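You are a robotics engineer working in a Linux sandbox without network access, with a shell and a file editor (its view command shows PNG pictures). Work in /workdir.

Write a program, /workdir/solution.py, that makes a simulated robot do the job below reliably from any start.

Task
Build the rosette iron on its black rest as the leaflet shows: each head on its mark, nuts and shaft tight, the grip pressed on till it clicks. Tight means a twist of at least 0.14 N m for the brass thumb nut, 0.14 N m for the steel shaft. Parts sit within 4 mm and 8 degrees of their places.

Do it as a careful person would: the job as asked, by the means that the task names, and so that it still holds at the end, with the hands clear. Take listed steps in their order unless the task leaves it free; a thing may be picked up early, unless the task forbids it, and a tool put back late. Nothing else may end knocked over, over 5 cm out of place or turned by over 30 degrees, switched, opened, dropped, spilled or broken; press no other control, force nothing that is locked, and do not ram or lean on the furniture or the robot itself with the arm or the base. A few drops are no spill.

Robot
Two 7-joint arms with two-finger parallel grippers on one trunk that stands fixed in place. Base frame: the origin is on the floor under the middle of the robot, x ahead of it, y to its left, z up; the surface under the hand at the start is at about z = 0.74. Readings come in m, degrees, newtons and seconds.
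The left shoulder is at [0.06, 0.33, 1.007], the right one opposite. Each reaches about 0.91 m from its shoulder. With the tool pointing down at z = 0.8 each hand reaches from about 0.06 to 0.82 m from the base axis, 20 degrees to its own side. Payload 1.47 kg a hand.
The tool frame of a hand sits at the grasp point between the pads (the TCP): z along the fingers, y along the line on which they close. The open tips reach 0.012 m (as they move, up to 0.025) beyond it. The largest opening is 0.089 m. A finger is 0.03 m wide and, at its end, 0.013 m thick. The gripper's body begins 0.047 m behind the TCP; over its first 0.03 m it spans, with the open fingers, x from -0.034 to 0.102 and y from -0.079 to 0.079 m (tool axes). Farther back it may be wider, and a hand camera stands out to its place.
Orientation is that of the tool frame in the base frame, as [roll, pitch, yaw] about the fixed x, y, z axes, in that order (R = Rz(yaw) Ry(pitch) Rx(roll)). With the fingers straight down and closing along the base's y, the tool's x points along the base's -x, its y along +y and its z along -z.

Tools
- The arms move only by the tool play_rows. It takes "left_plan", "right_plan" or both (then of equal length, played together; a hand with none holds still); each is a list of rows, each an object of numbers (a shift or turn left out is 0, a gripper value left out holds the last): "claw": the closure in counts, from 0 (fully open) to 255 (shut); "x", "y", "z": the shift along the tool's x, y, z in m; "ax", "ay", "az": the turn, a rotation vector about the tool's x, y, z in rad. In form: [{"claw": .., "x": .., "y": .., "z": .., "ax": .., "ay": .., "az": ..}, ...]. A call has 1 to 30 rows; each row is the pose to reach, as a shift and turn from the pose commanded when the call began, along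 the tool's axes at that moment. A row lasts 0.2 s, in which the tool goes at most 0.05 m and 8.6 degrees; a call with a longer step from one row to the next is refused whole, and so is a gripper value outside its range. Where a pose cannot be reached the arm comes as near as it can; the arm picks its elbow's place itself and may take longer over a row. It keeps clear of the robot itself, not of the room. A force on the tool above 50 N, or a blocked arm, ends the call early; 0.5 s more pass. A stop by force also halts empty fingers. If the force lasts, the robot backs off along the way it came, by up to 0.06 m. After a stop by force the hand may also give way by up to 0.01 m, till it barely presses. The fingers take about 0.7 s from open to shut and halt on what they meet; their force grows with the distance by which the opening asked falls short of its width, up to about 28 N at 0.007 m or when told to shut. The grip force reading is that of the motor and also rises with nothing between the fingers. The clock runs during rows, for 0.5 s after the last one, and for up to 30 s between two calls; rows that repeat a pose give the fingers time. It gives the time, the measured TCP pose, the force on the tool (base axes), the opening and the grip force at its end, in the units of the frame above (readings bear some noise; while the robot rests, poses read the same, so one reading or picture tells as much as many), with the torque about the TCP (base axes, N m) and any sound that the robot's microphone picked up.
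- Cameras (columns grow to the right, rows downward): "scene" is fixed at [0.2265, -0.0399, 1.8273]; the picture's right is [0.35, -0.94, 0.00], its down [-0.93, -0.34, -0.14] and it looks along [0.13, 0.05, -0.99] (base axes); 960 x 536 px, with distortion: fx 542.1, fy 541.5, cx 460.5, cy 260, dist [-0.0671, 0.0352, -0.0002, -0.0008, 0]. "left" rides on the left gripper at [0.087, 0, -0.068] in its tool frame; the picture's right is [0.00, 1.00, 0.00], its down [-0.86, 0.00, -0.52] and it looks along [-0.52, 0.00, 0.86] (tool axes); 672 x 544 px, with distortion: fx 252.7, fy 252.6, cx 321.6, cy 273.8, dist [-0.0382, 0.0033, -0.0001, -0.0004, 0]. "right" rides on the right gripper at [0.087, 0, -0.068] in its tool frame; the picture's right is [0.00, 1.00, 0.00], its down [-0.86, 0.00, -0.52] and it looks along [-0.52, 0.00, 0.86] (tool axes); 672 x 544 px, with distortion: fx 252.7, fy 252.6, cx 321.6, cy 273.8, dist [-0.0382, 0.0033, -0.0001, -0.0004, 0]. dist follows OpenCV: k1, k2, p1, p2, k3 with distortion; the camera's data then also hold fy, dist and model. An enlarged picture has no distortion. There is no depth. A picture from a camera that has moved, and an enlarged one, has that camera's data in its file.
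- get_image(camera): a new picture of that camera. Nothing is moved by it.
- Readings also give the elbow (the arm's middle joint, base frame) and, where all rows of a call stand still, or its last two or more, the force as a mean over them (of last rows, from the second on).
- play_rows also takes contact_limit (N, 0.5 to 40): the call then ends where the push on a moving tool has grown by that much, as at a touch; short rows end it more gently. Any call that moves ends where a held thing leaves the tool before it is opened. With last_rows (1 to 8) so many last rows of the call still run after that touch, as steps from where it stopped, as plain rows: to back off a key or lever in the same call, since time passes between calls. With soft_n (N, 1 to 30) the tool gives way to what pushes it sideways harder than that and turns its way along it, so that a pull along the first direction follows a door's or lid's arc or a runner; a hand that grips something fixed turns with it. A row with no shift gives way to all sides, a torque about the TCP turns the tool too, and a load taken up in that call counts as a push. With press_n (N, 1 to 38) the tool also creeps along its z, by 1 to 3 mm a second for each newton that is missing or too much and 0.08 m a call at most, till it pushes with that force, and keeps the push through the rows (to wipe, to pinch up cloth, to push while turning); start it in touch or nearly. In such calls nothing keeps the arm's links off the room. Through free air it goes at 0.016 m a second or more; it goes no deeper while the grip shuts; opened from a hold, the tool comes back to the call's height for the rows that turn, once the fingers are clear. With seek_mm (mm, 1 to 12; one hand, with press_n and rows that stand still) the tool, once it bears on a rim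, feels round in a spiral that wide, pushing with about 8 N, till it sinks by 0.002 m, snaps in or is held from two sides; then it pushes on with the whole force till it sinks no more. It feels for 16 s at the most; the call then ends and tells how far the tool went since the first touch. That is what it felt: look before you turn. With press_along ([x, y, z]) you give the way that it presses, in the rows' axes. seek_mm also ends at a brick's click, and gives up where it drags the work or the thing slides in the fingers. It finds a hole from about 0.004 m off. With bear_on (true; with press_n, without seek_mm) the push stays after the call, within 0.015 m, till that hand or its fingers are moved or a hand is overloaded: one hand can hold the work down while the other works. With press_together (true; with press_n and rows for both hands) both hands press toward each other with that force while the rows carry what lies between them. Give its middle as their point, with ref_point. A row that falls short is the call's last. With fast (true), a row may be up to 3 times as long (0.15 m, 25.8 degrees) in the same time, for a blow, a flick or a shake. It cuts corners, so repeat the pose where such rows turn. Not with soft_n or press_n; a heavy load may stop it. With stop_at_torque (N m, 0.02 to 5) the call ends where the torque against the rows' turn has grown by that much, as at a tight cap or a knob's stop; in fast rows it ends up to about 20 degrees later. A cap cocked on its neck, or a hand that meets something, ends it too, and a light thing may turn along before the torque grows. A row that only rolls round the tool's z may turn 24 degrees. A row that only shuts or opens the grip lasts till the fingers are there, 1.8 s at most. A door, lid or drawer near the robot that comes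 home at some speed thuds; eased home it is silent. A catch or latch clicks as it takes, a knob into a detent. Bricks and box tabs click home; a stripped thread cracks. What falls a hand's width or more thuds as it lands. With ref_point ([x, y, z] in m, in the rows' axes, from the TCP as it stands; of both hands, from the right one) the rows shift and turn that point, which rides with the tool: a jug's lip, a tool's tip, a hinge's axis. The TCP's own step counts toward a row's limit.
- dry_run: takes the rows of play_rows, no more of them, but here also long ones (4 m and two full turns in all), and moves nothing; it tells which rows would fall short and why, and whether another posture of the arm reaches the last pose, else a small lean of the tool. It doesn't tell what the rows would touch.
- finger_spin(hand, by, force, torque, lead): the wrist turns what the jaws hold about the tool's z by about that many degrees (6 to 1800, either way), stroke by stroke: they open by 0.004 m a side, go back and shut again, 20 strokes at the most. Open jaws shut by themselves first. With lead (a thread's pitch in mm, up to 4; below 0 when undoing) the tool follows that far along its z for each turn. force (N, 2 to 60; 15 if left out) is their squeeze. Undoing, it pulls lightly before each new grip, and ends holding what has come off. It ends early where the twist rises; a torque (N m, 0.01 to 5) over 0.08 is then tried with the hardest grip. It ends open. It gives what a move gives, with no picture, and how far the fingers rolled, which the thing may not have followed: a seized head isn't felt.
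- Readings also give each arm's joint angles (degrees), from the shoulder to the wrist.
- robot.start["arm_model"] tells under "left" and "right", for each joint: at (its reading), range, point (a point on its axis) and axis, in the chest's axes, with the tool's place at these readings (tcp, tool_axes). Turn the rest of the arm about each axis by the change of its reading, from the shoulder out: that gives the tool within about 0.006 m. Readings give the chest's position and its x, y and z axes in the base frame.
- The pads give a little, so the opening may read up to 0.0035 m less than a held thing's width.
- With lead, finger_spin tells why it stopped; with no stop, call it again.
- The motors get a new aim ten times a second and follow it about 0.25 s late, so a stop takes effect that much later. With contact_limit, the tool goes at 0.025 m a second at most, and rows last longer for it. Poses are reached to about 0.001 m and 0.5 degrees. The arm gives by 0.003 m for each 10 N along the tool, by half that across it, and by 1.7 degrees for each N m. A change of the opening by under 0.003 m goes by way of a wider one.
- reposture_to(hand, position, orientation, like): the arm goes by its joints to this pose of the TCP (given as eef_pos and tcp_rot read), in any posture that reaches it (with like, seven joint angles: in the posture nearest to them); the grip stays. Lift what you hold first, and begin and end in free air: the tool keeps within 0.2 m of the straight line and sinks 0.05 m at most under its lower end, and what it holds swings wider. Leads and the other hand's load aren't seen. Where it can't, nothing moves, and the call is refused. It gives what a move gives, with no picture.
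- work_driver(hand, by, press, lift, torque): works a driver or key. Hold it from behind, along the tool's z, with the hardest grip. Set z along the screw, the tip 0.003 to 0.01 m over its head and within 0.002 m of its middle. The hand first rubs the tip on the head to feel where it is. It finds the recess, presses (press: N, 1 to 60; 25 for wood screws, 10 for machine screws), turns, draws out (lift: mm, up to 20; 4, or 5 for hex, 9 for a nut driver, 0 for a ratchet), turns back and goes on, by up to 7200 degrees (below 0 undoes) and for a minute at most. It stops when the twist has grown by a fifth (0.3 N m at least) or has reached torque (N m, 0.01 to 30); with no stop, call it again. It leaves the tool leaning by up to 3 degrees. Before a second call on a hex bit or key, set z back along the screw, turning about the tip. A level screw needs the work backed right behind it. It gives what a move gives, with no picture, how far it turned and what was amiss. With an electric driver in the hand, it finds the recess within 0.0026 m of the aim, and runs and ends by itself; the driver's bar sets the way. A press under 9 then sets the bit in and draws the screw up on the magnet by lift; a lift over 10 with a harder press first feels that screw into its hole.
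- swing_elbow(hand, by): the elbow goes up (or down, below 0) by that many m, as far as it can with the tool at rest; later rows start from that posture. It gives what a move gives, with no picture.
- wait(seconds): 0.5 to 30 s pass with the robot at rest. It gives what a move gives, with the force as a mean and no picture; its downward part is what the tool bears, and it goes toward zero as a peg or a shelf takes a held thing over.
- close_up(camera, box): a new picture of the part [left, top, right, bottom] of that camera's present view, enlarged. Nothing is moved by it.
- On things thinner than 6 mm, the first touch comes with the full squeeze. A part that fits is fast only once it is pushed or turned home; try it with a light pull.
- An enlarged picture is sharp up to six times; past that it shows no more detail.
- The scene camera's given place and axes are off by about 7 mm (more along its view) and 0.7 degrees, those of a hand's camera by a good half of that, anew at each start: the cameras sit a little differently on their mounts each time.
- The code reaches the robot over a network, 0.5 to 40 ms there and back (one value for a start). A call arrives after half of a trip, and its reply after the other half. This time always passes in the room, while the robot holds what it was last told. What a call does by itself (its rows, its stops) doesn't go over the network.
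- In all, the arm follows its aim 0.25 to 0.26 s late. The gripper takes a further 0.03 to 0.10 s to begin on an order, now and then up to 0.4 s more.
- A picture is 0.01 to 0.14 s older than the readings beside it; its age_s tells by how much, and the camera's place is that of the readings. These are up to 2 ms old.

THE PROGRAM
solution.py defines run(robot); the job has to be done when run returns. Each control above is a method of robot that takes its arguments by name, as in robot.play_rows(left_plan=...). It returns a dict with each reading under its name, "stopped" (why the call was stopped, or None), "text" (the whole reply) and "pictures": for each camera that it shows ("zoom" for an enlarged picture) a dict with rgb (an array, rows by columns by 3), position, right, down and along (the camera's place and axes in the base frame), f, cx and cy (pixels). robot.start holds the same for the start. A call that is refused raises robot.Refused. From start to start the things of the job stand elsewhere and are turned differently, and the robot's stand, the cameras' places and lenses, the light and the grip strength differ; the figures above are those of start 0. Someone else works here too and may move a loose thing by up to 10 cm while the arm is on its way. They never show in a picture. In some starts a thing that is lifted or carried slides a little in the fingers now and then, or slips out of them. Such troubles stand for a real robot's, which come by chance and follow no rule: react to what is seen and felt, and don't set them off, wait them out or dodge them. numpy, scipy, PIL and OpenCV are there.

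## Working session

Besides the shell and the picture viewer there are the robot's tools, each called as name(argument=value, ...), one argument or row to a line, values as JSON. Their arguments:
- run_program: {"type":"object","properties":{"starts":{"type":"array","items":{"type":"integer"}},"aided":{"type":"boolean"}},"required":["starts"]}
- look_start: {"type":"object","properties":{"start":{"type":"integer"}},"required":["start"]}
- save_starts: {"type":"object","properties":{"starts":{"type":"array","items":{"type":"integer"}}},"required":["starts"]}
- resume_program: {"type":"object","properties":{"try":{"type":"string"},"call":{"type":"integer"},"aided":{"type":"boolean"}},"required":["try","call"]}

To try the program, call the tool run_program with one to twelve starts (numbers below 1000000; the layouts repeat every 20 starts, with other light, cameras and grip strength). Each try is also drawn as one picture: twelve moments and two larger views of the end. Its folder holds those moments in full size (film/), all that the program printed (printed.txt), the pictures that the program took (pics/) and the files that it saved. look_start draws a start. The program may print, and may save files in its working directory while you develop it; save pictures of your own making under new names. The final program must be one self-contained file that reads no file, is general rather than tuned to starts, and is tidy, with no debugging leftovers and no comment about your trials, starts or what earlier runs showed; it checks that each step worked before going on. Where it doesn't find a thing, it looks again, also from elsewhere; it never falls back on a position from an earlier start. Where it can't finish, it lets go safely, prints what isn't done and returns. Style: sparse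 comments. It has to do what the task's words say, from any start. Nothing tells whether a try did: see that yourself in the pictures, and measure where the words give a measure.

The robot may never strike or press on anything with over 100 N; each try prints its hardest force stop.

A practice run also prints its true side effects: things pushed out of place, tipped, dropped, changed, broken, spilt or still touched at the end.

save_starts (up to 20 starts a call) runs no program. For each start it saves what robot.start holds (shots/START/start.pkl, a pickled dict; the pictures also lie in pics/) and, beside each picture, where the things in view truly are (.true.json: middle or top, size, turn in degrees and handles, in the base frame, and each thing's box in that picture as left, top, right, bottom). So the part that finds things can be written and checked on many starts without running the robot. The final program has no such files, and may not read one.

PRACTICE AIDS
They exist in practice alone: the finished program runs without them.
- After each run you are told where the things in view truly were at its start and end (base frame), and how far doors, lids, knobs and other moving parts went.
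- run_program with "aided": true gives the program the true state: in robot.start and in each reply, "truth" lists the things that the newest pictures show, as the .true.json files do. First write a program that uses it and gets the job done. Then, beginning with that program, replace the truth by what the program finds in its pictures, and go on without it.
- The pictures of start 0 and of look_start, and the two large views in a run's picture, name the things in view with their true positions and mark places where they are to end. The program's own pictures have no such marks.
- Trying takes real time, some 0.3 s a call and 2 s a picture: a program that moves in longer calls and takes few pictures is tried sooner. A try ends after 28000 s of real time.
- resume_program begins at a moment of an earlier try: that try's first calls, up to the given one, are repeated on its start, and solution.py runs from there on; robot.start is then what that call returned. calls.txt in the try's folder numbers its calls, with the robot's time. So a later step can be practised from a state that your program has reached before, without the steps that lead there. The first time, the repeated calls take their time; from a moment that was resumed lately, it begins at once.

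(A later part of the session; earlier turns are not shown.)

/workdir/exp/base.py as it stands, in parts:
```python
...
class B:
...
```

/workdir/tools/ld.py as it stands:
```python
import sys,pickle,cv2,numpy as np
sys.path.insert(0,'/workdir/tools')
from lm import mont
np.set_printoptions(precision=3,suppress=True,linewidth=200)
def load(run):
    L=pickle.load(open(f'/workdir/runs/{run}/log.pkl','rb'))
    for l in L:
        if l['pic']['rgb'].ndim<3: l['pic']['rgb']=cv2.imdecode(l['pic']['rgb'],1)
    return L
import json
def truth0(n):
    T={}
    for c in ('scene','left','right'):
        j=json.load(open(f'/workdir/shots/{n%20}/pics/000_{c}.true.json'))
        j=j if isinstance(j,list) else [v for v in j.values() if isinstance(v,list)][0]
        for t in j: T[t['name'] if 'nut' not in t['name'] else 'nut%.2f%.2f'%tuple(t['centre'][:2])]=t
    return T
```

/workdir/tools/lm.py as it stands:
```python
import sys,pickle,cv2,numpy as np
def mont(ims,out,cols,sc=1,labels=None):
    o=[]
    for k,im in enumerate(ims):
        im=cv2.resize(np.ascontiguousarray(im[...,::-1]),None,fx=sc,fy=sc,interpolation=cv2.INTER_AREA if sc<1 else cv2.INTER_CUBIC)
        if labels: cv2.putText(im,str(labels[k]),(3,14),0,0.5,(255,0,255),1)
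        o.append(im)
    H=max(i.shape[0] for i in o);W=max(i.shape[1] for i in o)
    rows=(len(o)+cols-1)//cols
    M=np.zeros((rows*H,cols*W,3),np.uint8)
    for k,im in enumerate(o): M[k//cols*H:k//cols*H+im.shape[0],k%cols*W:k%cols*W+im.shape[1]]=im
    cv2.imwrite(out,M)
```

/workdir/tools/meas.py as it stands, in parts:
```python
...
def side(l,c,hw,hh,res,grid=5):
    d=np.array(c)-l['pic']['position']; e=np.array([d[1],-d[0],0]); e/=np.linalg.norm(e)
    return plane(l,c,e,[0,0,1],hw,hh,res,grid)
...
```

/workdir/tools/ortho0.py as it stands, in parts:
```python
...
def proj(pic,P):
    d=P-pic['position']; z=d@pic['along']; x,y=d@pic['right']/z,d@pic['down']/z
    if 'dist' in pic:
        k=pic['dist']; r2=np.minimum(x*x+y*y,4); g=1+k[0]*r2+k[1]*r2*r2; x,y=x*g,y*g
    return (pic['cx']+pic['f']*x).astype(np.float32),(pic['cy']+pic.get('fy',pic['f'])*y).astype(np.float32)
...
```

View /workdir/v/c.png

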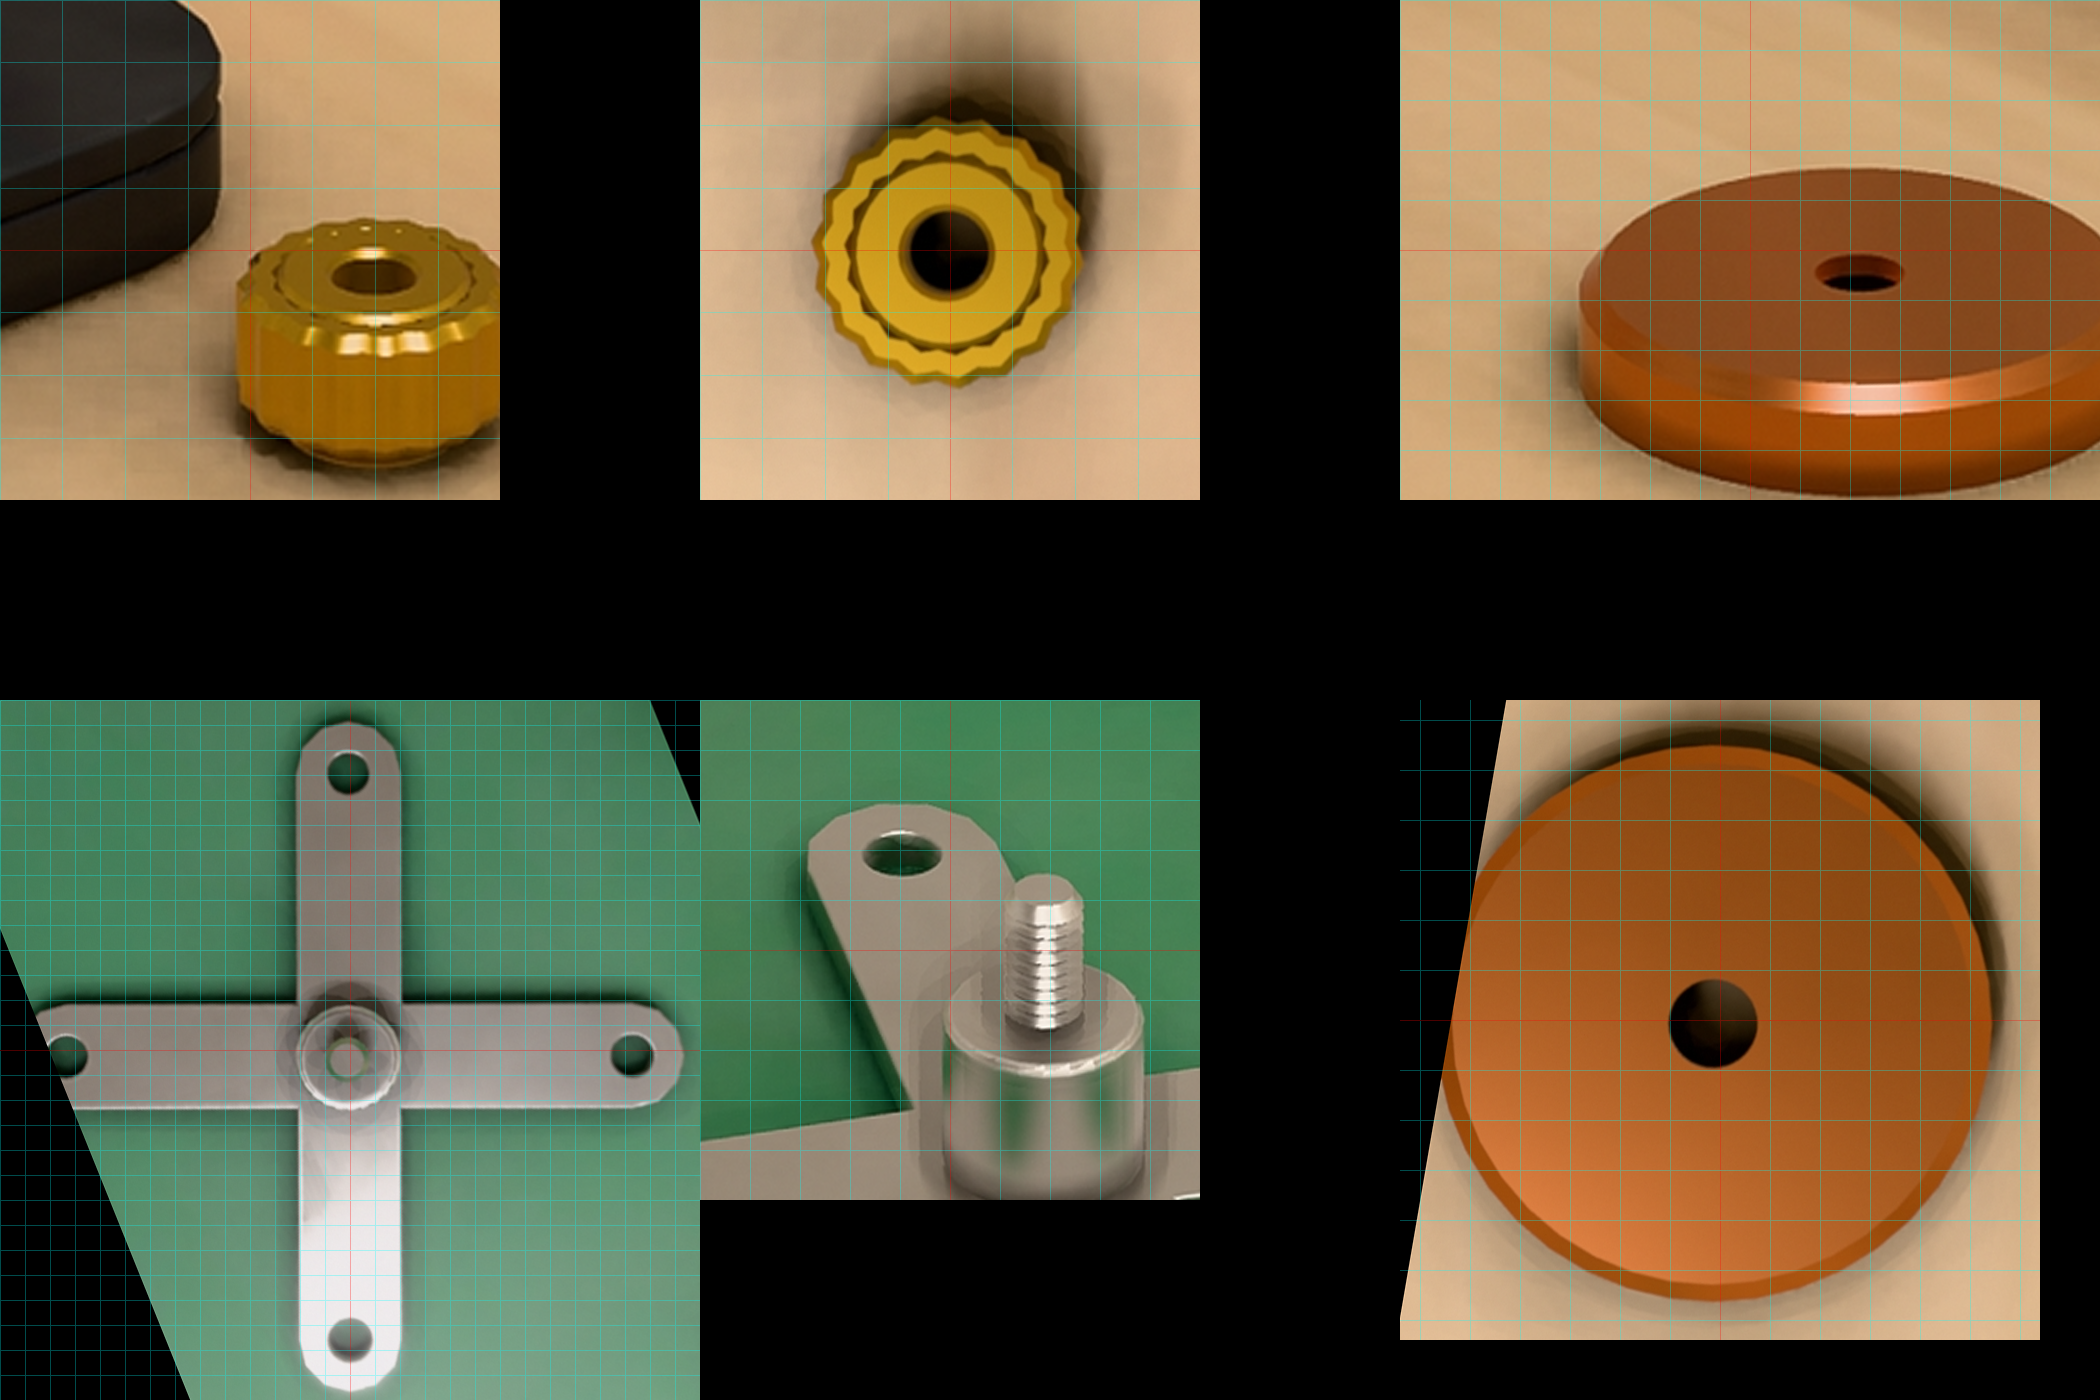

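View /workdir/v/b.png

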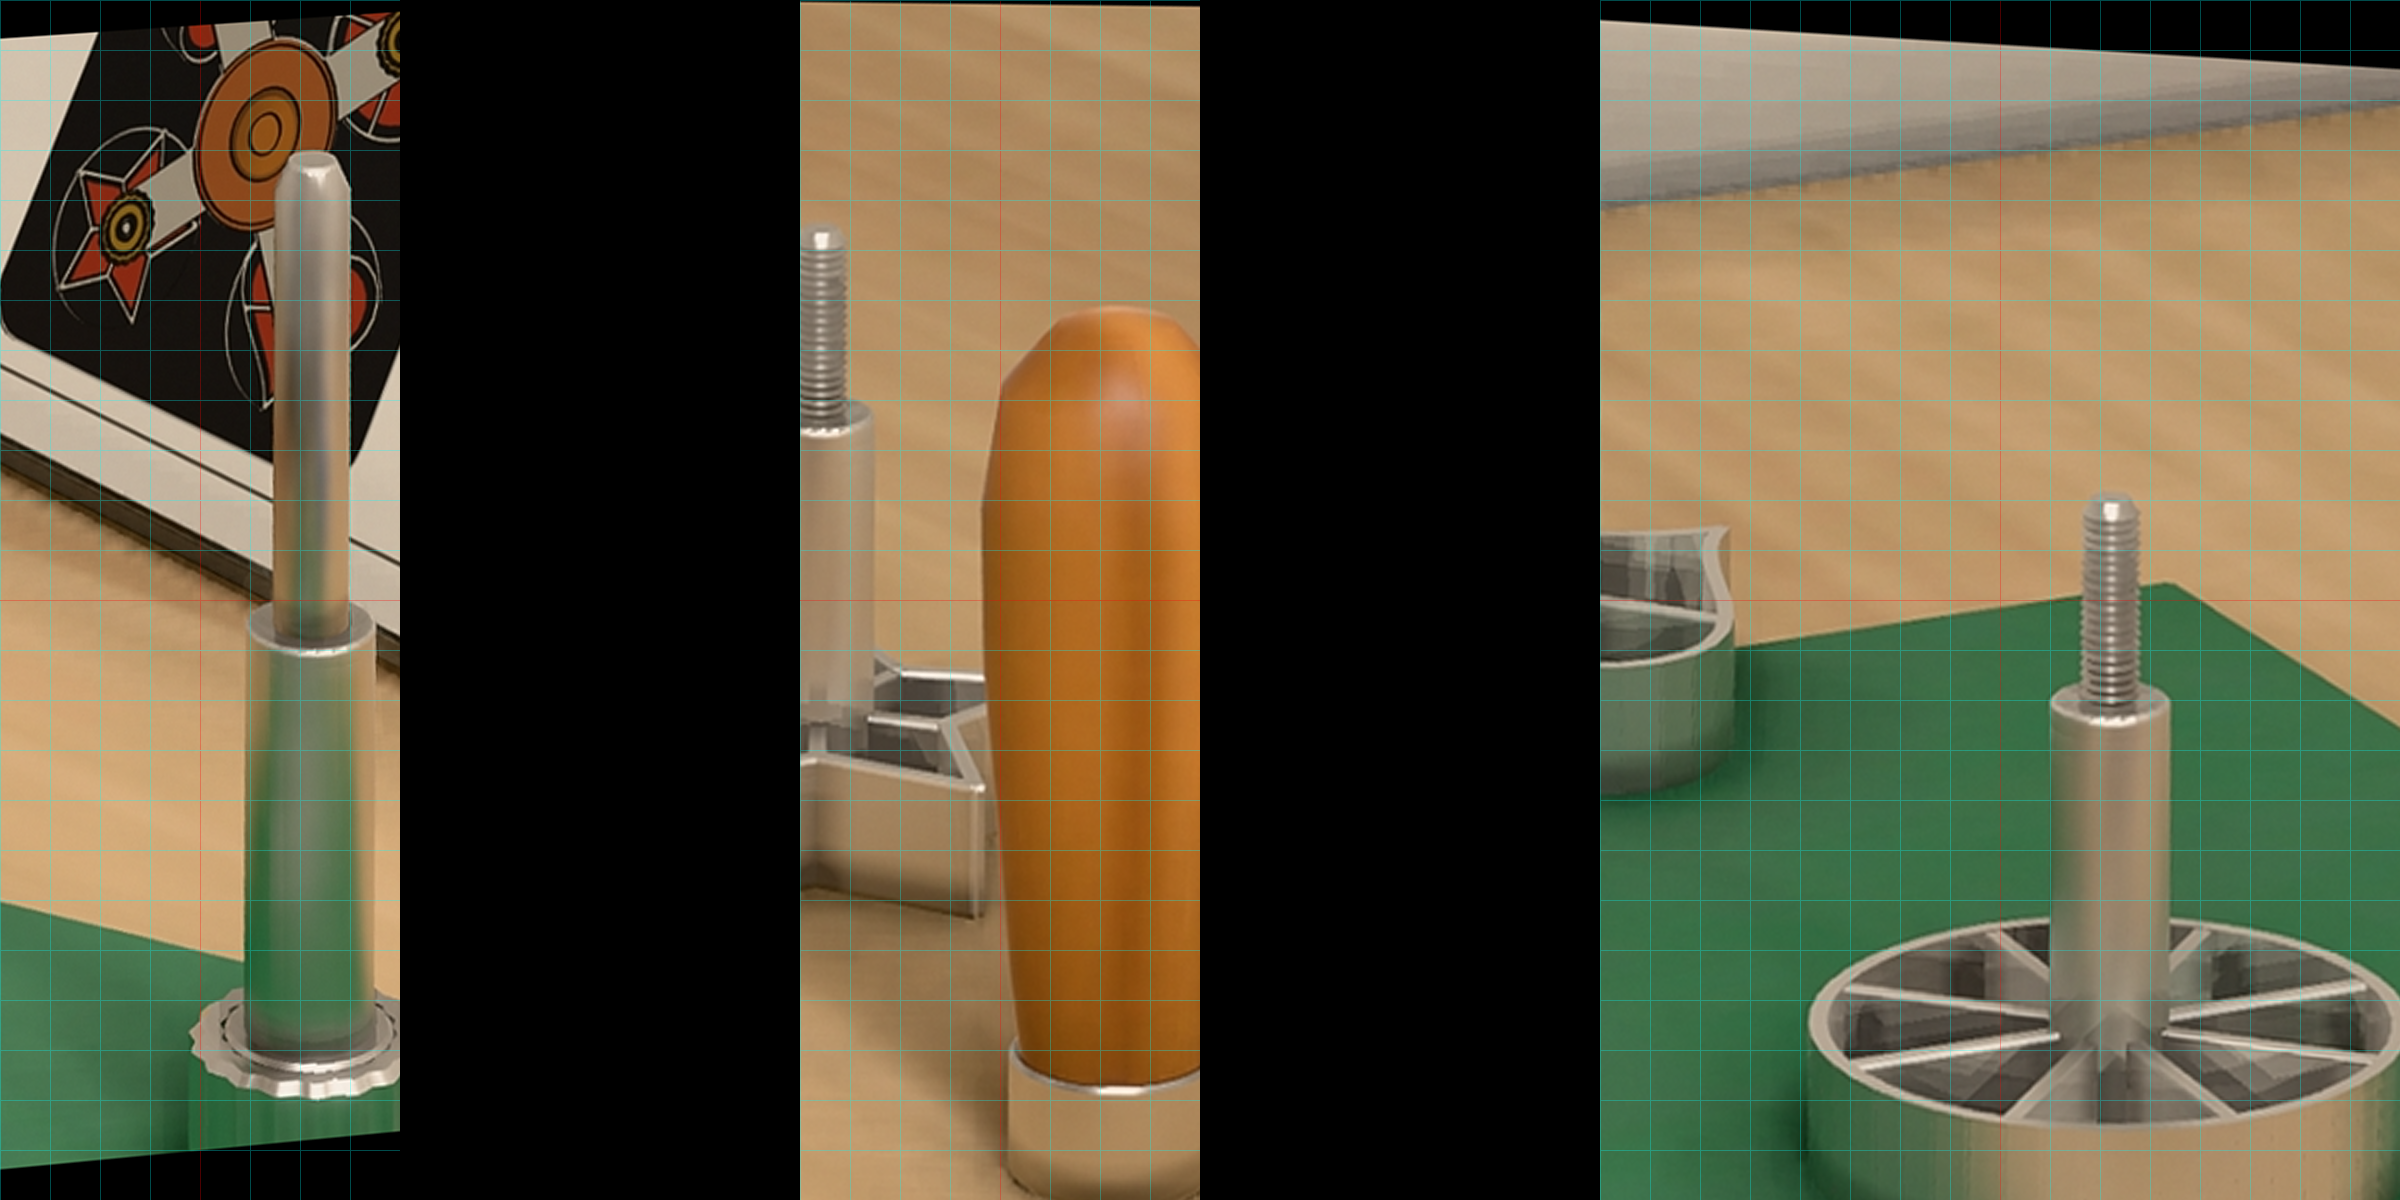

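```bash
mkdir -p /workdir/src; cd /workdir; cat > src/a_shapes.py <<'E'
"""Builds the rosette iron on its rest: heads, cross, thumb nuts, shaft, guard and grip."""
import cv2
import numpy as np
from scipy.optimize import least_squares
from scipy.spatial.transform import Rotation

MM = 0.001
DEG = np.pi / 180
UP = np.array([0.0, 0.0, 1.0])
BENCH = 0.740
HEADS = ('flower', 'wheel', 'star', 'heart')


class Trouble(Exception):
    """A step did not work."""


def turn(vector):
    return Rotation.from_rotvec(vector).as_matrix()


def turn_of(matrix):
    return Rotation.from_matrix(matrix).as_rotvec()


def unit(v):
    return v / np.maximum(np.linalg.norm(v, axis=-1, keepdims=True), 1e-12)


def wrap(angle, period=360):
    return (angle + period / 2) % period - period / 2


def polar(r, angle):
    return np.stack([r * np.cos(angle), r * np.sin(angle)], -1)


class Pose:
    def __init__(self, p, R=None):
        self.p = np.array(p, float)
        self.R = np.eye(3) if R is None else R

    def __mul__(self, other):
        return Pose(self.p + self.R @ other.p, self.R @ other.R)

    def inverse(self):
        return Pose(-self.R.T @ self.p, self.R.T)

    def out(self, points):
        return np.asarray(points) @ self.R.T + self.p

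    def into(self, points):
        return (np.asarray(points) - self.p) @ self.R

    def raised(self, dz):
        return Pose(self.p + dz * UP, self.R)

    def spun(self, degrees):
        return Pose(self.p, self.R @ turn(UP * degrees * DEG))

    @property
    def yaw(self):
        return np.arctan2(self.R[1, 0], self.R[0, 0]) / DEG

    @property
    def tilt(self):
        return np.arccos(np.clip(self.R[2, 2], -1, 1)) / DEG


def upright(p, yaw=0.0):
    return Pose(p).spun(yaw)


def pointing_down(p, yaw, lean=0.0):
    """A tool pose; a lean above 0 swings the fingers toward the camera's side."""
    return Pose(p, turn(UP * yaw * DEG) @ np.diag([1.0, -1, -1]) @ turn([0, lean * DEG, 0]))


# ---------------------------------------------------------------- the parts, in mm

def circle(r, centre=(0, 0)):
    return polar(r, np.linspace(0, 2 * np.pi, 73)) + centre


def head_outline(kind):
    """Centre line of the rim, and the outer ends of the spokes."""
    a = np.linspace(0, 2 * np.pi, 361)
    if kind == 'flower':
        return polar(15.4 + 13.5 * np.abs(np.cos(3 * a)) ** 0.5, a), polar(17, np.arange(30, 360, 60) * DEG)
    if kind == 'wheel':
        return circle(28.95), polar(28, np.arange(0, 360, 45) * DEG)
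    if kind == 'star':
        corners = polar(np.resize([28.95, 14.5], 11), np.arange(11) * 36 * DEG)
        return corners, corners[1::2]
    length = 13 * np.cos(a) - 5 * np.cos(2 * a) - 2 * np.cos(3 * a) - np.cos(4 * a)
    return np.c_[1.67 * length - 1.1, 27.85 * np.sin(a) ** 3], np.array([[-6, 21], [-6, -21]])


def resample(line, step):
    line = np.asarray(line, float)
    run = np.r_[0, np.cumsum(np.linalg.norm(np.diff(line, axis=0), axis=1))]
    marks = np.linspace(0, run[-1], max(2, int(round(run[-1] / step)) + 1))
    ends = np.stack([np.interp(marks, run, column) for column in line.T], -1)
    return (ends[1:] + ends[:-1]) / 2, unit(np.diff(ends, axis=0))


class Shape:
    """A turned body (z, r) with sharp edges on level faces."""

    def __init__(self, profile, period=None, reach=None, sides=(0, 0)):
        self.profile = np.array(profile, float) * MM
        self.height = self.profile[-1, 0]
        self.reach = self.profile[:, 1].max() if reach is None else reach * MM
        self.period = period
        self.edges = np.zeros((0, 7))
        spots, slopes = resample(self.profile, 2 * MM)
        keep = (slopes[:, 0] > 0.5) & (spots[:, 0] > sides[0] * MM) & (spots[:, 0] < sides[1] * MM)
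        self.sides = np.c_[spots[keep], slopes[keep, 1] / slopes[keep, 0]]

    def edge(self, line, z, grey=True, offset=0.0, step=1.5):
        """An edge whose face lies to the left of the line; grey faces are bare steel."""
        spots, along = resample(line, step)
        spots = spots + offset * np.c_[along[:, 1], -along[:, 0]]
        n = len(spots)
        rows = np.c_[spots * MM, np.full(n, z * MM), along, np.zeros(n), np.full(n, grey)]
        self.edges = np.vstack([self.edges, rows])
        return self

    def inside(self, points):
        r = np.interp(points[..., 2], *self.profile.T, left=0, right=0)
        return np.hypot(points[..., 0], points[..., 1]) < r - 0.25 * MM

    def contour(self, eye):
        """Visible edge points from eye, the normals of their sight planes, and their greyness."""
        points, along, grey = self.edges[:, :3], self.edges[:, 3:6], self.edges[:, 6]
        normals = unit(np.cross(along, eye - points))
        grey = grey * (eye[2] > points[:, 2])
        z, r, slope = self.sides.T
        cosine = (r + slope * (eye[2] - z)) / max(np.hypot(eye[0], eye[1]), 1e-6)
        ok = np.abs(cosine) < 0.98
        for sign in (-1, 1):
            angle = np.arctan2(eye[1], eye[0]) + sign * np.arccos(cosine[ok])
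            points = np.vstack([points, np.c_[polar(r[ok], angle), z[ok]]])
            normals = np.vstack([normals, unit(np.c_[polar(1, angle), -slope[ok]])])
            grey = np.r_[grey, np.zeros(ok.sum())]
        steps = np.r_[1, 2, 3:70:3][:, None] * MM
        seen = ~self.inside(points[:, None] + steps * unit(eye - points)[:, None]).any(1)
        return points[seen], normals[seen], grey[seen]


def head_shape(kind):
    period = {'flower': 60, 'wheel': 45, 'star': 72, 'heart': 360}[kind]
    shape = Shape([(0, 6), (45.9, 6), (46, 3), (64.5, 3), (66, 1.8)], period, 30, (24, 46))
    rim, spokes = head_outline(kind)
    for line in [rim] + [np.array([7 * unit(end), end - unit(end)]) for end in spokes]:
        shape.edge(line, 14, offset=0.9, step=2).edge(line[::-1], 14, offset=0.9, step=2)
    return shape.edge(circle(5.9), 46, step=1).edge(circle(1.9), 66, grey=False, step=0.6)


def cross_shape():
    shape = Shape([(0, 10), (17.9, 10), (18, 4), (28.5, 4), (30, 3)], 90, 67)
    end = polar(10.3, np.linspace(-90, 90, 7) * DEG) + [56.57, 0]
    for angle in (45, 135, 225, 315):
        R = turn(UP * angle * DEG)[:2, :2]
        shape.edge(np.vstack([[12, -10.3], end, [12, 10.3]]) @ R.T, 4, step=2.5)
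        shape.edge(circle(4.25, [56.57, 0])[::-1] @ R.T, 4, step=1.2)
    return shape.edge(circle(9.8), 18, grey=False)


def turned_shapes():
    nut = Shape([(0, 7.4), (0.7, 10.45), (10.7, 10.45), (11.4, 9.9), (12, 7.4)], sides=(1, 11))
    for r, z in ((10.45, 0.8), (7.7, 0.1), (3.5, 0), (10.3, 10.9), (7.7, 11.8), (3.5, 12)):
        nut.edge(circle(r), z, grey=False, step=1)
    shaft = Shape([(0, 11.5), (14, 11.5), (14.1, 8.5), (15, 8.5), (15.1, 6.5), (55.5, 6.5), (55.6, 3.8), (99, 3.8),
                   (102, 2.3)], sides=(1, 99))
    shaft.edge(circle(11.5), 13.8, step=1).edge(circle(6.5), 55.5, step=0.8).edge(circle(2.3), 102, step=0.6)
    guard = Shape([(0, 28), (8, 28), (10, 26)], sides=(0, 8))
    for r, z in ((28, 0), (28, 8), (26, 10)):
        guard.edge(circle(r), z, grey=False, step=2)
    guard.edge(circle(4.45), 10, grey=False, step=0.6)
    grip = Shape([(0, 10.4), (11.5, 10.4), (11.6, 9.5), (30, 11.7), (45, 13), (64.5, 13.5), (76, 11.5), (84, 5.5)],
                 sides=(1, 84))
    for r, z in ((10.4, 0), (10.2, 11.5), (11.5, 76)):
        grip.edge(circle(r), z, grey=False, step=1.2)
    return {'nut': nut, 'shaft': shaft, 'guard': guard, 'grip': grip}


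SHAPES = {kind: head_shape(kind) for kind in HEADS} | {'cross': cross_shape()} | turned_shapes()
E
cat > src/b_vision.py <<'E'


# ---------------------------------------------------------------- pictures

def finger_tip(gap):
    """How far the finger tips reach beyond the TCP at this opening."""
    return 0.0245 - 0.0125 * (gap / 0.089) ** 2


def inside_hand(points, gap, margin=0.0):
    """Which points, in the tool's axes, lie in the fingers, their links or the gripper's body."""
    x, y, z = np.abs(points[..., 0]) - margin, np.abs(points[..., 1]), points[..., 2] - margin
    back = finger_tip(gap) - z
    outer = gap / 2 + margin + np.where(back < 0.014, 0.009, 0.016) + 1.2 * np.maximum(back - 0.036, 0)
    finger = (back > 0) & (x < 0.016 + 0.006 * (back > 0.036)) & (y > gap / 2 - margin) & (y < outer)
    return finger | ((z < -0.046) & (x < 0.04) & (y < 0.09))


class View:
    def __init__(self, picture, mount=np.zeros(6), gain=1.0, tool=None, gap=0.089):
        self.picture, self.tool, self.gap = picture, tool, gap
        self.f, self.centre = picture['f'], np.array([picture['cx'], picture['cy']])
        self.size = np.array(picture['rgb'].shape[1::-1])
        self.gain = gain
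        self.cache = {}
        self.remount(mount)

    def remount(self, mount):
        self.eye = camera_pose(self.picture) * Pose(mount[:3], turn(mount[3:]))

    @property
    def rgb(self):
        return (self.picture['rgb'] * self.gain).astype(np.float32)

    def project(self, points):
        local = self.eye.into(points)
        return local[..., :2] / np.maximum(local[..., 2:], 1e-3) * self.f + self.centre

    def on_plane(self, pixels, z):
        pixels = np.asarray(pixels, float)
        rays = np.concatenate([(pixels - self.centre) / self.f, np.ones(pixels.shape[:-1] + (1,))], -1) @ self.eye.R.T
        return self.eye.p + rays * ((z - self.eye.p[2]) / np.minimum(rays[..., 2:], -0.05))

    def sees(self, points):
        pixels = self.project(points)
        seen = ((pixels > 3) & (pixels < self.size - 4)).all(-1)
        if self.tool is not None:
            local, eye = self.tool.into(points), self.tool.into(self.eye.p)
            for x in (0.016, 0.008, 0.0, -0.008, -0.016, 0.021, 0.039):
                share = ((x - eye[0]) / np.minimum(local[..., 0] - eye[0], -1e-6))[..., None]
                seen &= (share[..., 0] > 1) | ~inside_hand(eye + share * (local - eye), self.gap, 0.3 * MM)
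        return seen

    def sample(self, image, points):
        pixels = self.project(points).astype(np.float32)
        return cv2.remap(image, pixels[..., 0], pixels[..., 1], cv2.INTER_LINEAR)

    def edge_field(self):
        if 'edges' not in self.cache:
            self.cache['edges'] = edge_field(self.rgb, max(0.8, self.f / 1000))
        return self.cache['edges']


def camera_pose(picture):
    u, _, v = np.linalg.svd(np.c_[picture['right'], picture['down'], picture['along']])
    return Pose(picture['position'], u @ v)


def greyness(rgb):
    return rgb[..., 2] - 0.55 * rgb[..., :2].max(-1)


def edge_field(rgb, blur):
    """Per pixel: strength and doubled direction of the colour edge, and the way toward bare steel."""
    rgb = cv2.GaussianBlur(rgb, (0, 0), blur)
    gx, gy = (cv2.Sobel(rgb, cv2.CV_32F, k, 1 - k, scale=blur / 8) for k in (1, 0))
    xx, yy, xy = (gx * gx).sum(2), (gy * gy).sum(2), (gx * gy).sum(2)
    power = xx + yy
    crest = power / (cv2.dilate(power, np.ones((3, 3)), iterations=int(round(blur + 0.3))) + 1e-3)
    scale = crest / (power + 30)
    grey = greyness(rgb)
    return np.dstack([(xx - yy) * scale, 2 * xy * scale] + [cv2.Sobel(grey, cv2.CV_32F, k, 1 - k) for k in (1, 0)])


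def edge_profiles(view, shape, pose, offsets):
    """How edge-like the picture is at each offset across each visible edge point of the shape."""
    points, normals, grey = shape.contour(pose.into(view.eye.p))
    points, normals = pose.out(points), normals @ pose.R.T
    seen = view.sees(points)
    points, normals, grey = points[seen], normals[seen], grey[seen, None]
    if not len(points):
        return points, normals, np.zeros((0, len(offsets)))
    field = view.sample(view.edge_field(), points[:, None] + offsets[:, None] * normals[:, None])
    nx, ny = unit(normals @ view.eye.R[:, :2]).T[..., None]
    support = np.maximum(field[..., 0] * (nx * nx - ny * ny) + field[..., 1] * 2 * nx * ny, 0) ** 2
    wrong_way = field[..., 2] * nx + field[..., 3] * ny > 0
    return points, normals, support * (1 - 0.85 * grey * wrong_way)


def match(view, shape, pose):
    """The share of the shape's edges that the picture shows."""
    pixel = np.linalg.norm(pose.p - view.eye.p) / view.f
    support = edge_profiles(view, shape, pose, np.linspace(-1, 1, 5) * max(0.3 * MM, 0.6 * pixel))[2]
    return support.max(1).sum() / max(len(support), 40)


def fit(views, shape, guess, spread, axes=np.eye(3), start=None, blurs=(1.6, 1.0, 0.6, 0.35, 0.22)):
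    """Pulls the shape onto the edges; spread is the doubt about guess, in mm and degrees along axes."""
    frame = np.kron(np.eye(2), axes)
    prior = frame @ np.diag((np.array(spread) * np.repeat([MM, DEG], 3)) ** -2.0) @ frame.T
    pose = start or guess
    for blur in np.array(blurs) * MM:
        offsets = np.linspace(-3.5, 3.5, 29) * blur
        points, normals, support = map(np.vstack, zip(*(edge_profiles(v, shape, pose, offsets) for v in views)))
        slopes = np.c_[normals, np.cross(points - pose.p, normals)]
        drift = np.r_[pose.p - guess.p, turn_of(pose.R @ guess.R.T)]
        step = np.zeros(6)
        for _ in range(8):
            pull = support * np.exp(-0.5 * ((offsets - (slopes @ step)[:, None]) / blur) ** 2)
            total = pull.sum(1)
            weighted = slopes.T * (total / (total + 0.5) / (2 * blur) ** 2)
            target = pull @ offsets / np.maximum(total, 1e-9)
            step = np.linalg.solve(weighted @ slopes + prior, weighted @ target - prior @ drift)
        pose = Pose(pose.p + step[:3], turn(step[3:]) @ pose.R)
    return pose, min(match(v, shape, pose) for v in views)


def best_fit(views, shape, starts, spread, axes=np.eye(3), guess=None, keep=3):
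    rough = [fit(views, shape, guess or s, spread, axes, s, (1.6, 0.8, 0.45)) + (s,) for s in starts]
    rough.sort(key=lambda r: -r[1])
    fine = [fit(views, shape, guess or s, spread, axes, pose, (0.6, 0.35, 0.22, 0.22)) for pose, _, s in rough[:keep]]
    return max(fine, key=lambda r: r[1])
E
cat > tools/dv.py <<'E'
import sys; sys.path.insert(0,'/workdir/tools')
from ld import *
import glob
for f in sorted(glob.glob('/workdir/src/[a-y]_*.py')): exec(compile(open(f).read(),f,'exec'))
def overlay(view,items,sc=1,crop=None):
    im=cv2.resize(view.picture['rgb'],None,fx=sc,fy=sc,interpolation=cv2.INTER_CUBIC).copy()
    for shape,pose in items:
        P,N,S=edge_profiles(view,shape,pose,np.linspace(-1,1,5)*0.3e-3)
        for uv,s in zip((view.project(P)+0.5)*sc-0.5,S.max(1) if len(P) else []):
            cv2.circle(im,tuple(np.round(uv*16).astype(int)),14,(0,255,255) if s>0.3 else (255,0,255),-1,cv2.LINE_AA,4)
    if crop:
        shape,pose=items[0]; u,v=(view.project(pose.out([0,0,shape.height/3]))*sc).astype(int); c=crop//2
        im=cv2.copyMakeBorder(im,c*2,c*2,c*2,c*2,0); u=int(np.clip(u,-c,672*sc+c-1)); v=int(np.clip(v,-c,544*sc+c-1)); im=im[v+c:v+3*c,u+c:u+3*c]
    return im
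def kind_of(n):
    for k in list(HEADS)+['cross','nut','shaft','guard','grip']:
        if k in n: return k
E
python3 - <<'E'
import sys,time; sys.path.insert(0,'tools')
from dv import *
L=load('004_start2'); C=pickle.load(open('cal2.pkl','rb')); T=truth0(2)
ims=[]
for i,n in ((12,'steel cross'),(14,'nut0.52-0.12'),(16,'copper splash guard'),(18,'steel shaft'),(20,'wooden grip'),(34,'star head'),(36,'heart head'),(38,'wheel head'),(40,'flower head')):
    t=T[n]; k=kind_of(n); V=[View(L[j]['pic'],C[L[j]['h']][:6]) for j in (i,i+1)]
    g=upright([*t['centre'][:2],t['foot_top_z'][0]],t['yaw']+90)
    if k=='heart': g=g*Pose([0.005,0,0])
    if k=='star': g=g*Pose([-0.0027,0,0])
    t0=time.time(); p,s=fit(V,SHAPES[k],g,(5,5,4,8,8,10)); t1=time.time()-t0
    print(k,(p.p-g.p)*1e3,round(wrap(p.yaw-g.yaw),2),round(p.tilt,2),[round(match(v,SHAPES[k],p),2) for v in V],round(t1,3))
    for v in V:
        q,s=fit([v],SHAPES[k],g,(5,5,4,8,8,10)); print('    ',(q.p-p.p)*1e3,round(q.tilt,2),round(s,2))
    ims.append(overlay(V[1],[(SHAPES[k],p)]))
mont(ims,'v/a.png',3)
E
```

```text
cross [-0.836 -0.919  0.22 ] 0.16 0.37 [np.float64(0.77), np.float64(0.77)] 0.49
     [0.026 0.024 0.336] 0.63 0.77
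     [-0.475  0.073  0.666] 0.28 0.77
nut [ 0.199  0.132 -0.284] -0.22 2.42 [np.float64(0.56), np.float64(0.39)] 0.423
     [ 0.03  -0.139 -1.577] 1.42 0.57
     [-2.374  0.527  3.545] 1.85 0.42
guard [-0.777 -0.272  0.302] 0.47 0.49 [np.float64(0.63), np.float64(0.54)] 0.363
     [ 1.226  1.83  11.952] 9.69 0.64
     [-5.39   1.891  6.382] 1.61 0.4
shaft [ 0.031 -0.902  0.056] 0.01 0.26 [np.float64(0.44), np.float64(0.54)] 0.37
     [-0.176  0.22  -3.573] 0.29 0.47
     [-0.494 -0.058  0.822] 0.38 0.54
grip [ 0.104 -0.513  1.271] -0.2 0.3 [np.float64(0.27), np.float64(0.54)] 0.341
     [-0.254  0.246 15.748] 1.88 0.65
     [ 0.235 -0.049 -0.602] 0.15 0.53
star [-0.535 -0.432 -0.186] 0.38 0.35 [np.float64(0.7), np.float64(0.56)] 0.351
     [-0.017 -0.08  -0.073] 0.4 0.7
     [ 0.226  0.139 -0.294] 0.28 0.57
heart [-0.095 -1.118 -0.681] 0.14 0.5 [np.float64(0.68), np.float64(0.6)] 0.355
     [ 0.046 -0.06   0.947] 0.56 0.69
     [-0.169  0.076  0.214] 0.42 0.6
wheel [-0.204 -1.051 -0.221] 0.41 0.4 [np.float64(0.76), np.float64(0.65)] 0.376
     [ 0.025 -0.166  0.279] 0.39 0.73
     [-0.007  0.269 -0.017] 0.3 0.64
flower [ 0.357 -0.886 -0.58 ] -0.13 0.37 [np.float64(0.69), np.float64(0.62)] 0.419
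     [ 0.008 -0.103  0.638] 0.43 0.68
     [-0.021  0.136  0.033] 0.26 0.62
```

View /workdir/v/a.png

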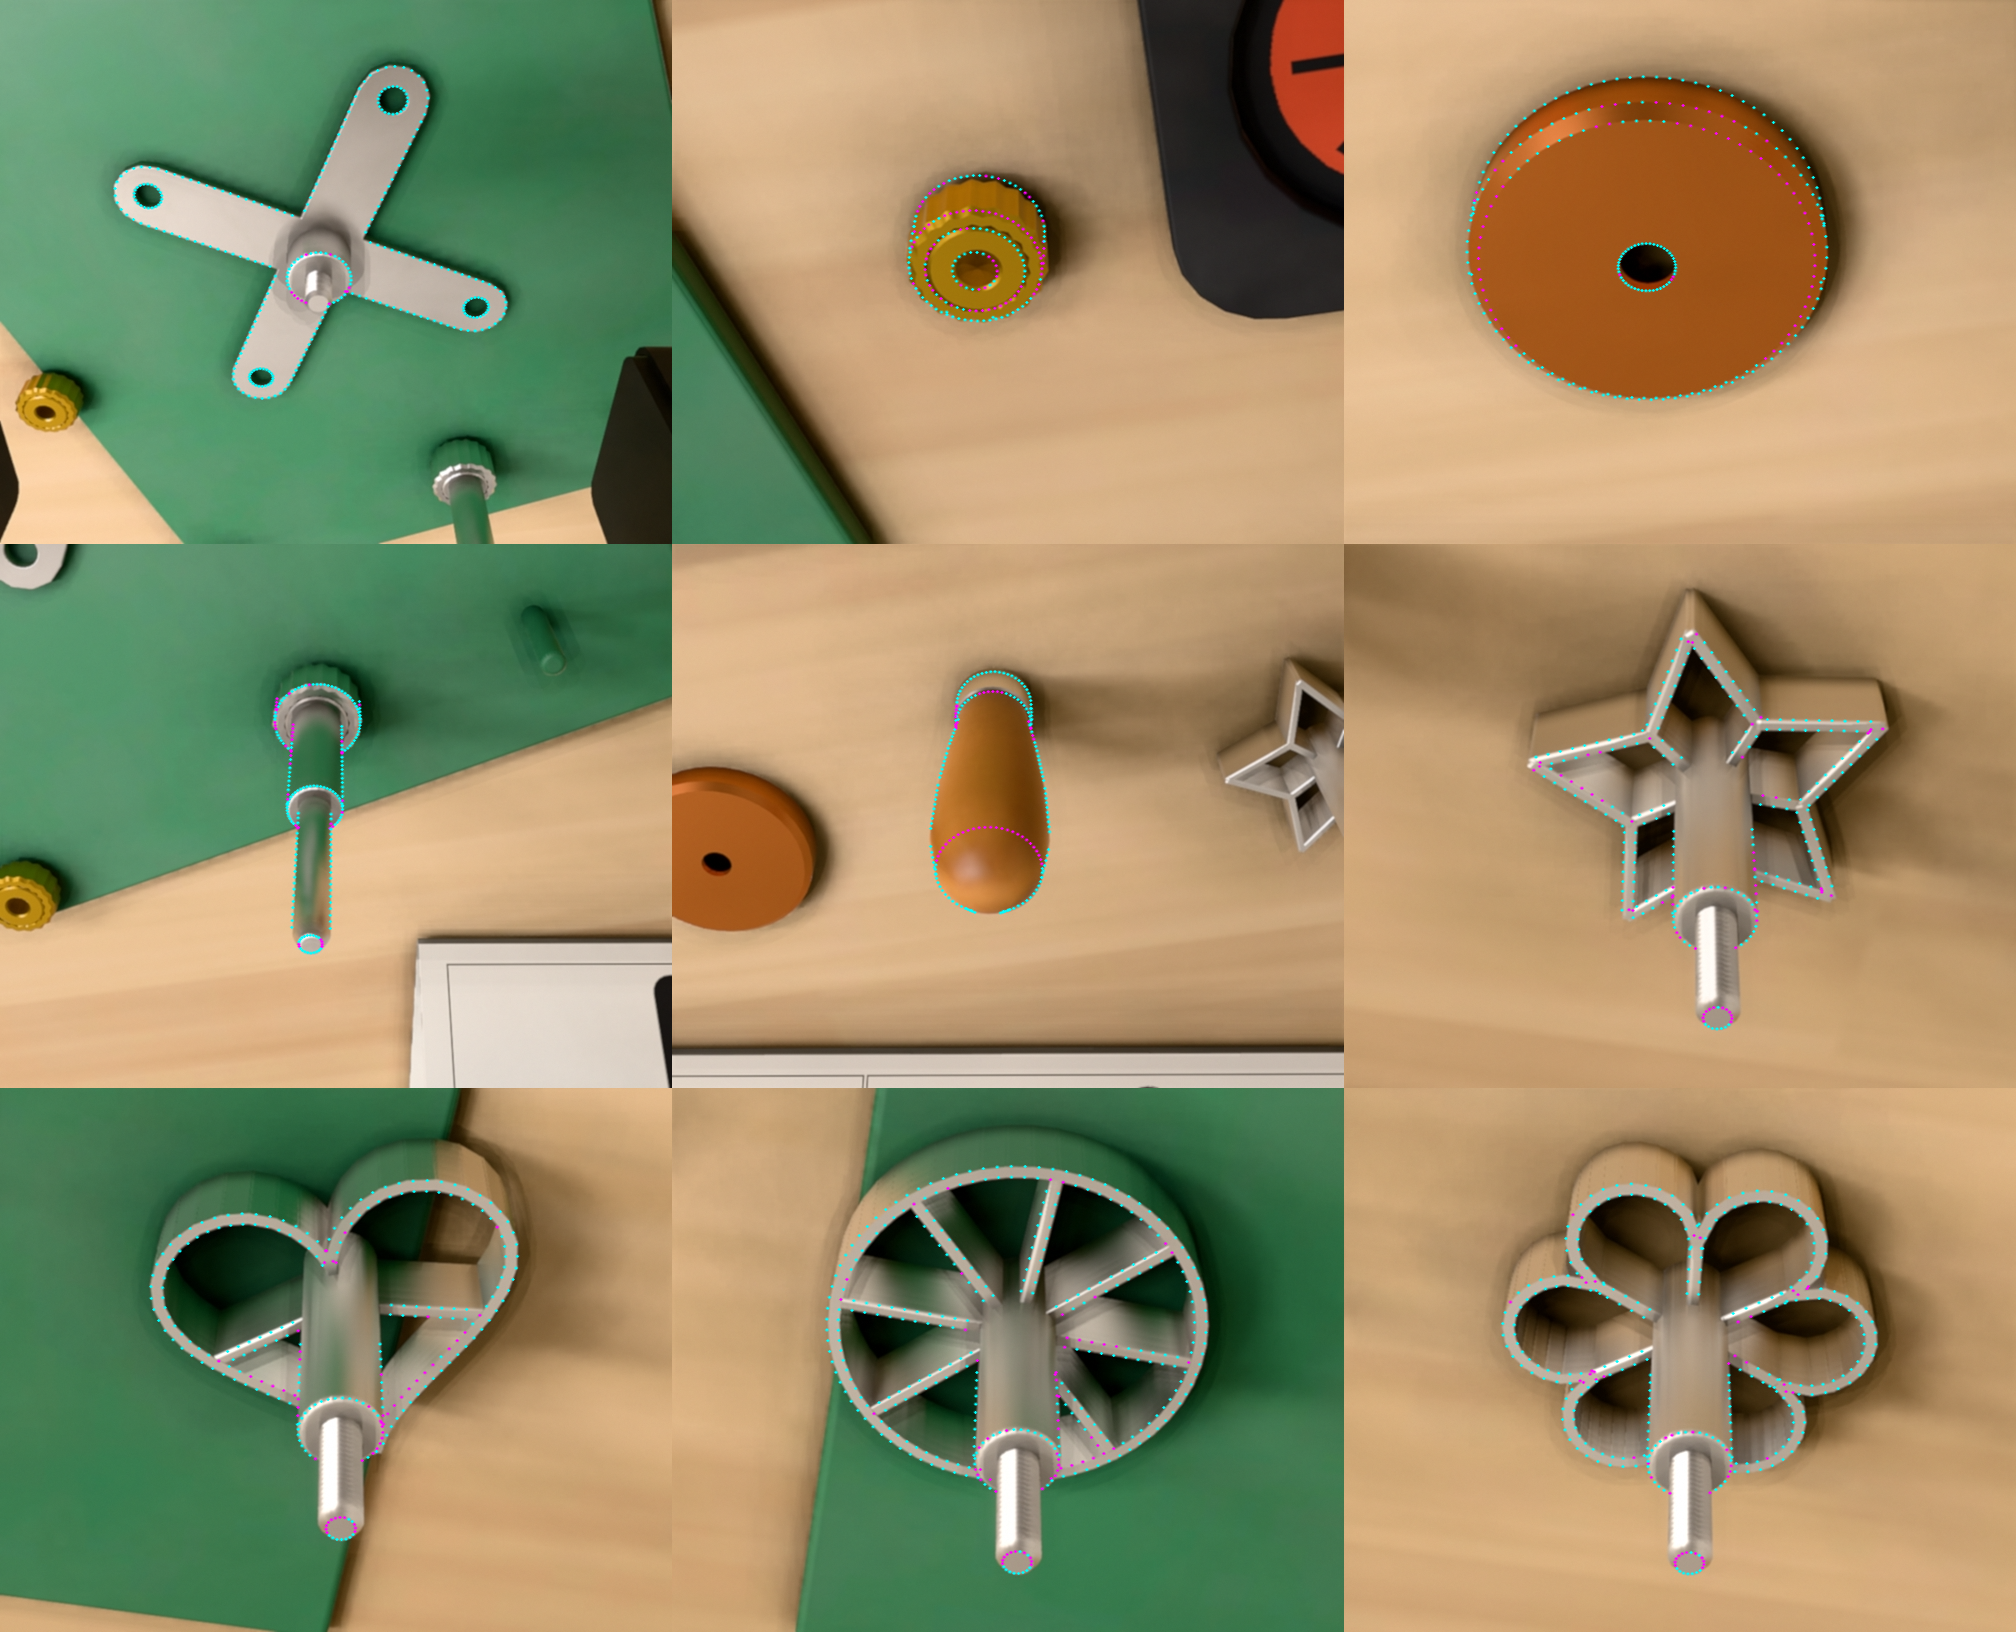

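```bash
cd /workdir; python3 - <<'E'
import sys,time; sys.path.insert(0,'tools')
from dv import *
import matplotlib
E
python3 - <<'E'
import sys,time; sys.path.insert(0,'tools')
from dv import *
ims=[]
for r in (20,23,25,29,38,39):
    L=load(f'010_start{r}')
    ims+=[l['pic']['rgb'] for l in L if l['tag']=='rest' and (l['h']=='right' or r in (29,39))]
mont(ims,'v/a.png',8,0.3)
def hs(p):
    h=cv2.cvtColor(p.reshape(-1,1,3).astype(np.float32),cv2.COLOR_RGB2HSV)[:,0]; h[:,0]=wrap(h[:,0]); return h
for r in (20,25,38,39):
    L=load(f'010_start{r}')
    S=[l for l in L if l['tag']=='survey' and l['h']=='right']
    im=np.vstack([l['pic']['rgb'][::4,::4].reshape(-1,3) for l in S]).astype(float); R,G,B=im.T
    m=(R>60)&(G<0.95*R)&(G>0.68*R)&(B<0.85*G)&(B>0.45*G); gain=np.array([1,0.82/np.median(G[m]/R[m]),0.56/np.median(B[m]/R[m])]); 
    print(r,gain,'wood',np.percentile(hs(im[m]*gain),[1,50,99],axis=0).T.round(2).tolist())
    for l in S[::2]:
        v=View(l['pic'],gain=gain)
        for t in l['truth']:
            k=kind_of(t['name'])
            if k in('nut','guard','grip'):
                P=np.array(t['centre'])+[0,0,0.02 if k=='grip' else 0.003]
                if not v.sees(P[None])[0]: continue
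                g=np.mgrid[-7:8,-7:8].transpose(1,2,0)*1e-3*(2 if k=='guard' else 0.8); px=v.sample(v.rgb,P+np.dstack([g,0*g[...,:1]]))
                print('   ',k,np.percentile(hs(px),[25,50,75],axis=0).T.round(2).tolist())
E
```

```text
20 [1.    1.007 0.97 ] wood [[33.1, 35.45, 39.82], [0.3, 0.44, 0.6], [84.0, 198.0, 243.0]]
    guard [[27.41, 27.61, 27.79], [0.83, 0.84, 0.84], [176.36, 179.81, 183.53]]
    nut [[39.87, 42.48, 47.99], [0.22, 0.29, 0.53], [150.02, 223.25, 251.43]]
    nut [[38.4, 42.86, 43.57], [0.69, 0.94, 0.97], [121.19, 134.93, 138.88]]
    nut [[40.57, 43.25, 43.68], [0.77, 0.82, 0.93], [108.23, 201.72, 226.12]]
    nut [[35.8, 41.86, 43.34], [0.8, 0.85, 0.93], [154.26, 189.31, 204.95]]
    grip [[30.48, 31.07, 31.68], [0.79, 0.83, 0.85], [148.49, 159.25, 166.81]]
25 [1.    1.039 1.094] wood [[32.72, 35.76, 45.04], [0.15, 0.44, 0.61], [74.0, 169.0, 218.0]]
    guard [[29.37, 29.63, 29.86], [0.95, 0.96, 0.96], [111.0, 112.88, 114.05]]
    nut [[37.41, 38.6, 42.72], [0.58, 0.9, 0.98], [116.67, 131.07, 144.49]]
    nut [[44.68, 71.25, 107.33], [0.66, 0.9, 0.98], [60.38, 81.4, 139.93]]
    nut [[43.68, 47.94, 109.6], [0.76, 0.92, 0.99], [56.18, 102.63, 119.91]]
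    nut [[43.74, 44.13, 44.48], [0.76, 0.8, 0.89], [141.7, 189.69, 210.42]]
    nut [[42.57, 44.09, 44.47], [0.92, 0.94, 0.99], [114.0, 143.1, 157.9]]
38 [1.    0.986 0.965] wood [[33.24, 35.5, 42.32], [0.25, 0.44, 0.6], [79.0, 190.0, 246.0]]
    guard [[27.57, 27.76, 28.0], [0.88, 0.88, 0.88], [152.51, 153.87, 155.0]]
    nut [[41.52, 42.89, 43.78], [0.55, 0.61, 0.78], [116.4, 226.35, 251.68]]
    nut [[40.02, 45.64, 47.84], [0.91, 0.97, 0.99], [83.72, 99.33, 118.87]]
    nut [[41.65, 42.87, 43.92], [0.58, 0.65, 0.87], [119.56, 213.94, 250.97]]
    grip [[30.49, 31.49, 32.55], [0.72, 0.8, 0.85], [158.53, 178.57, 200.81]]
    guard [[25.3, 25.53, 25.79], [0.73, 0.74, 0.76], [211.3, 218.36, 226.94]]
    nut [[39.24, 42.53, 43.17], [0.94, 0.97, 0.99], [88.79, 122.77, 125.91]]
    nut [[42.06, 43.11, 48.71], [0.92, 0.96, 1.0], [70.81, 125.65, 137.59]]
39 [1.    1.011 0.937] wood [[33.3, 35.61, 37.79], [0.35, 0.44, 0.59], [83.0, 174.0, 223.0]]
    guard [[27.99, 28.22, 28.46], [0.93, 0.94, 0.94], [114.72, 115.28, 116.0]]
    guard [[22.62, 23.14, 23.88], [0.52, 0.58, 0.64], [224.0, 227.95, 230.52]]
    nut [[39.03, 42.19, 42.72], [0.94, 0.97, 0.98], [73.1, 111.58, 113.5]]
    nut [[37.97, 42.87, 43.63], [0.9, 0.95, 0.97], [69.58, 125.59, 131.87]]
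    nut [[38.58, 39.37, 40.78], [0.89, 0.95, 0.98], [111.99, 129.83, 135.55]]
    grip [[29.68, 30.61, 31.06], [0.77, 0.84, 0.87], [131.25, 140.15, 154.86]]Traceback (most recent call last):
  File "<stdin>", line 3, in <module>
ModuleNotFoundError: No module named 'matplotlib'
```

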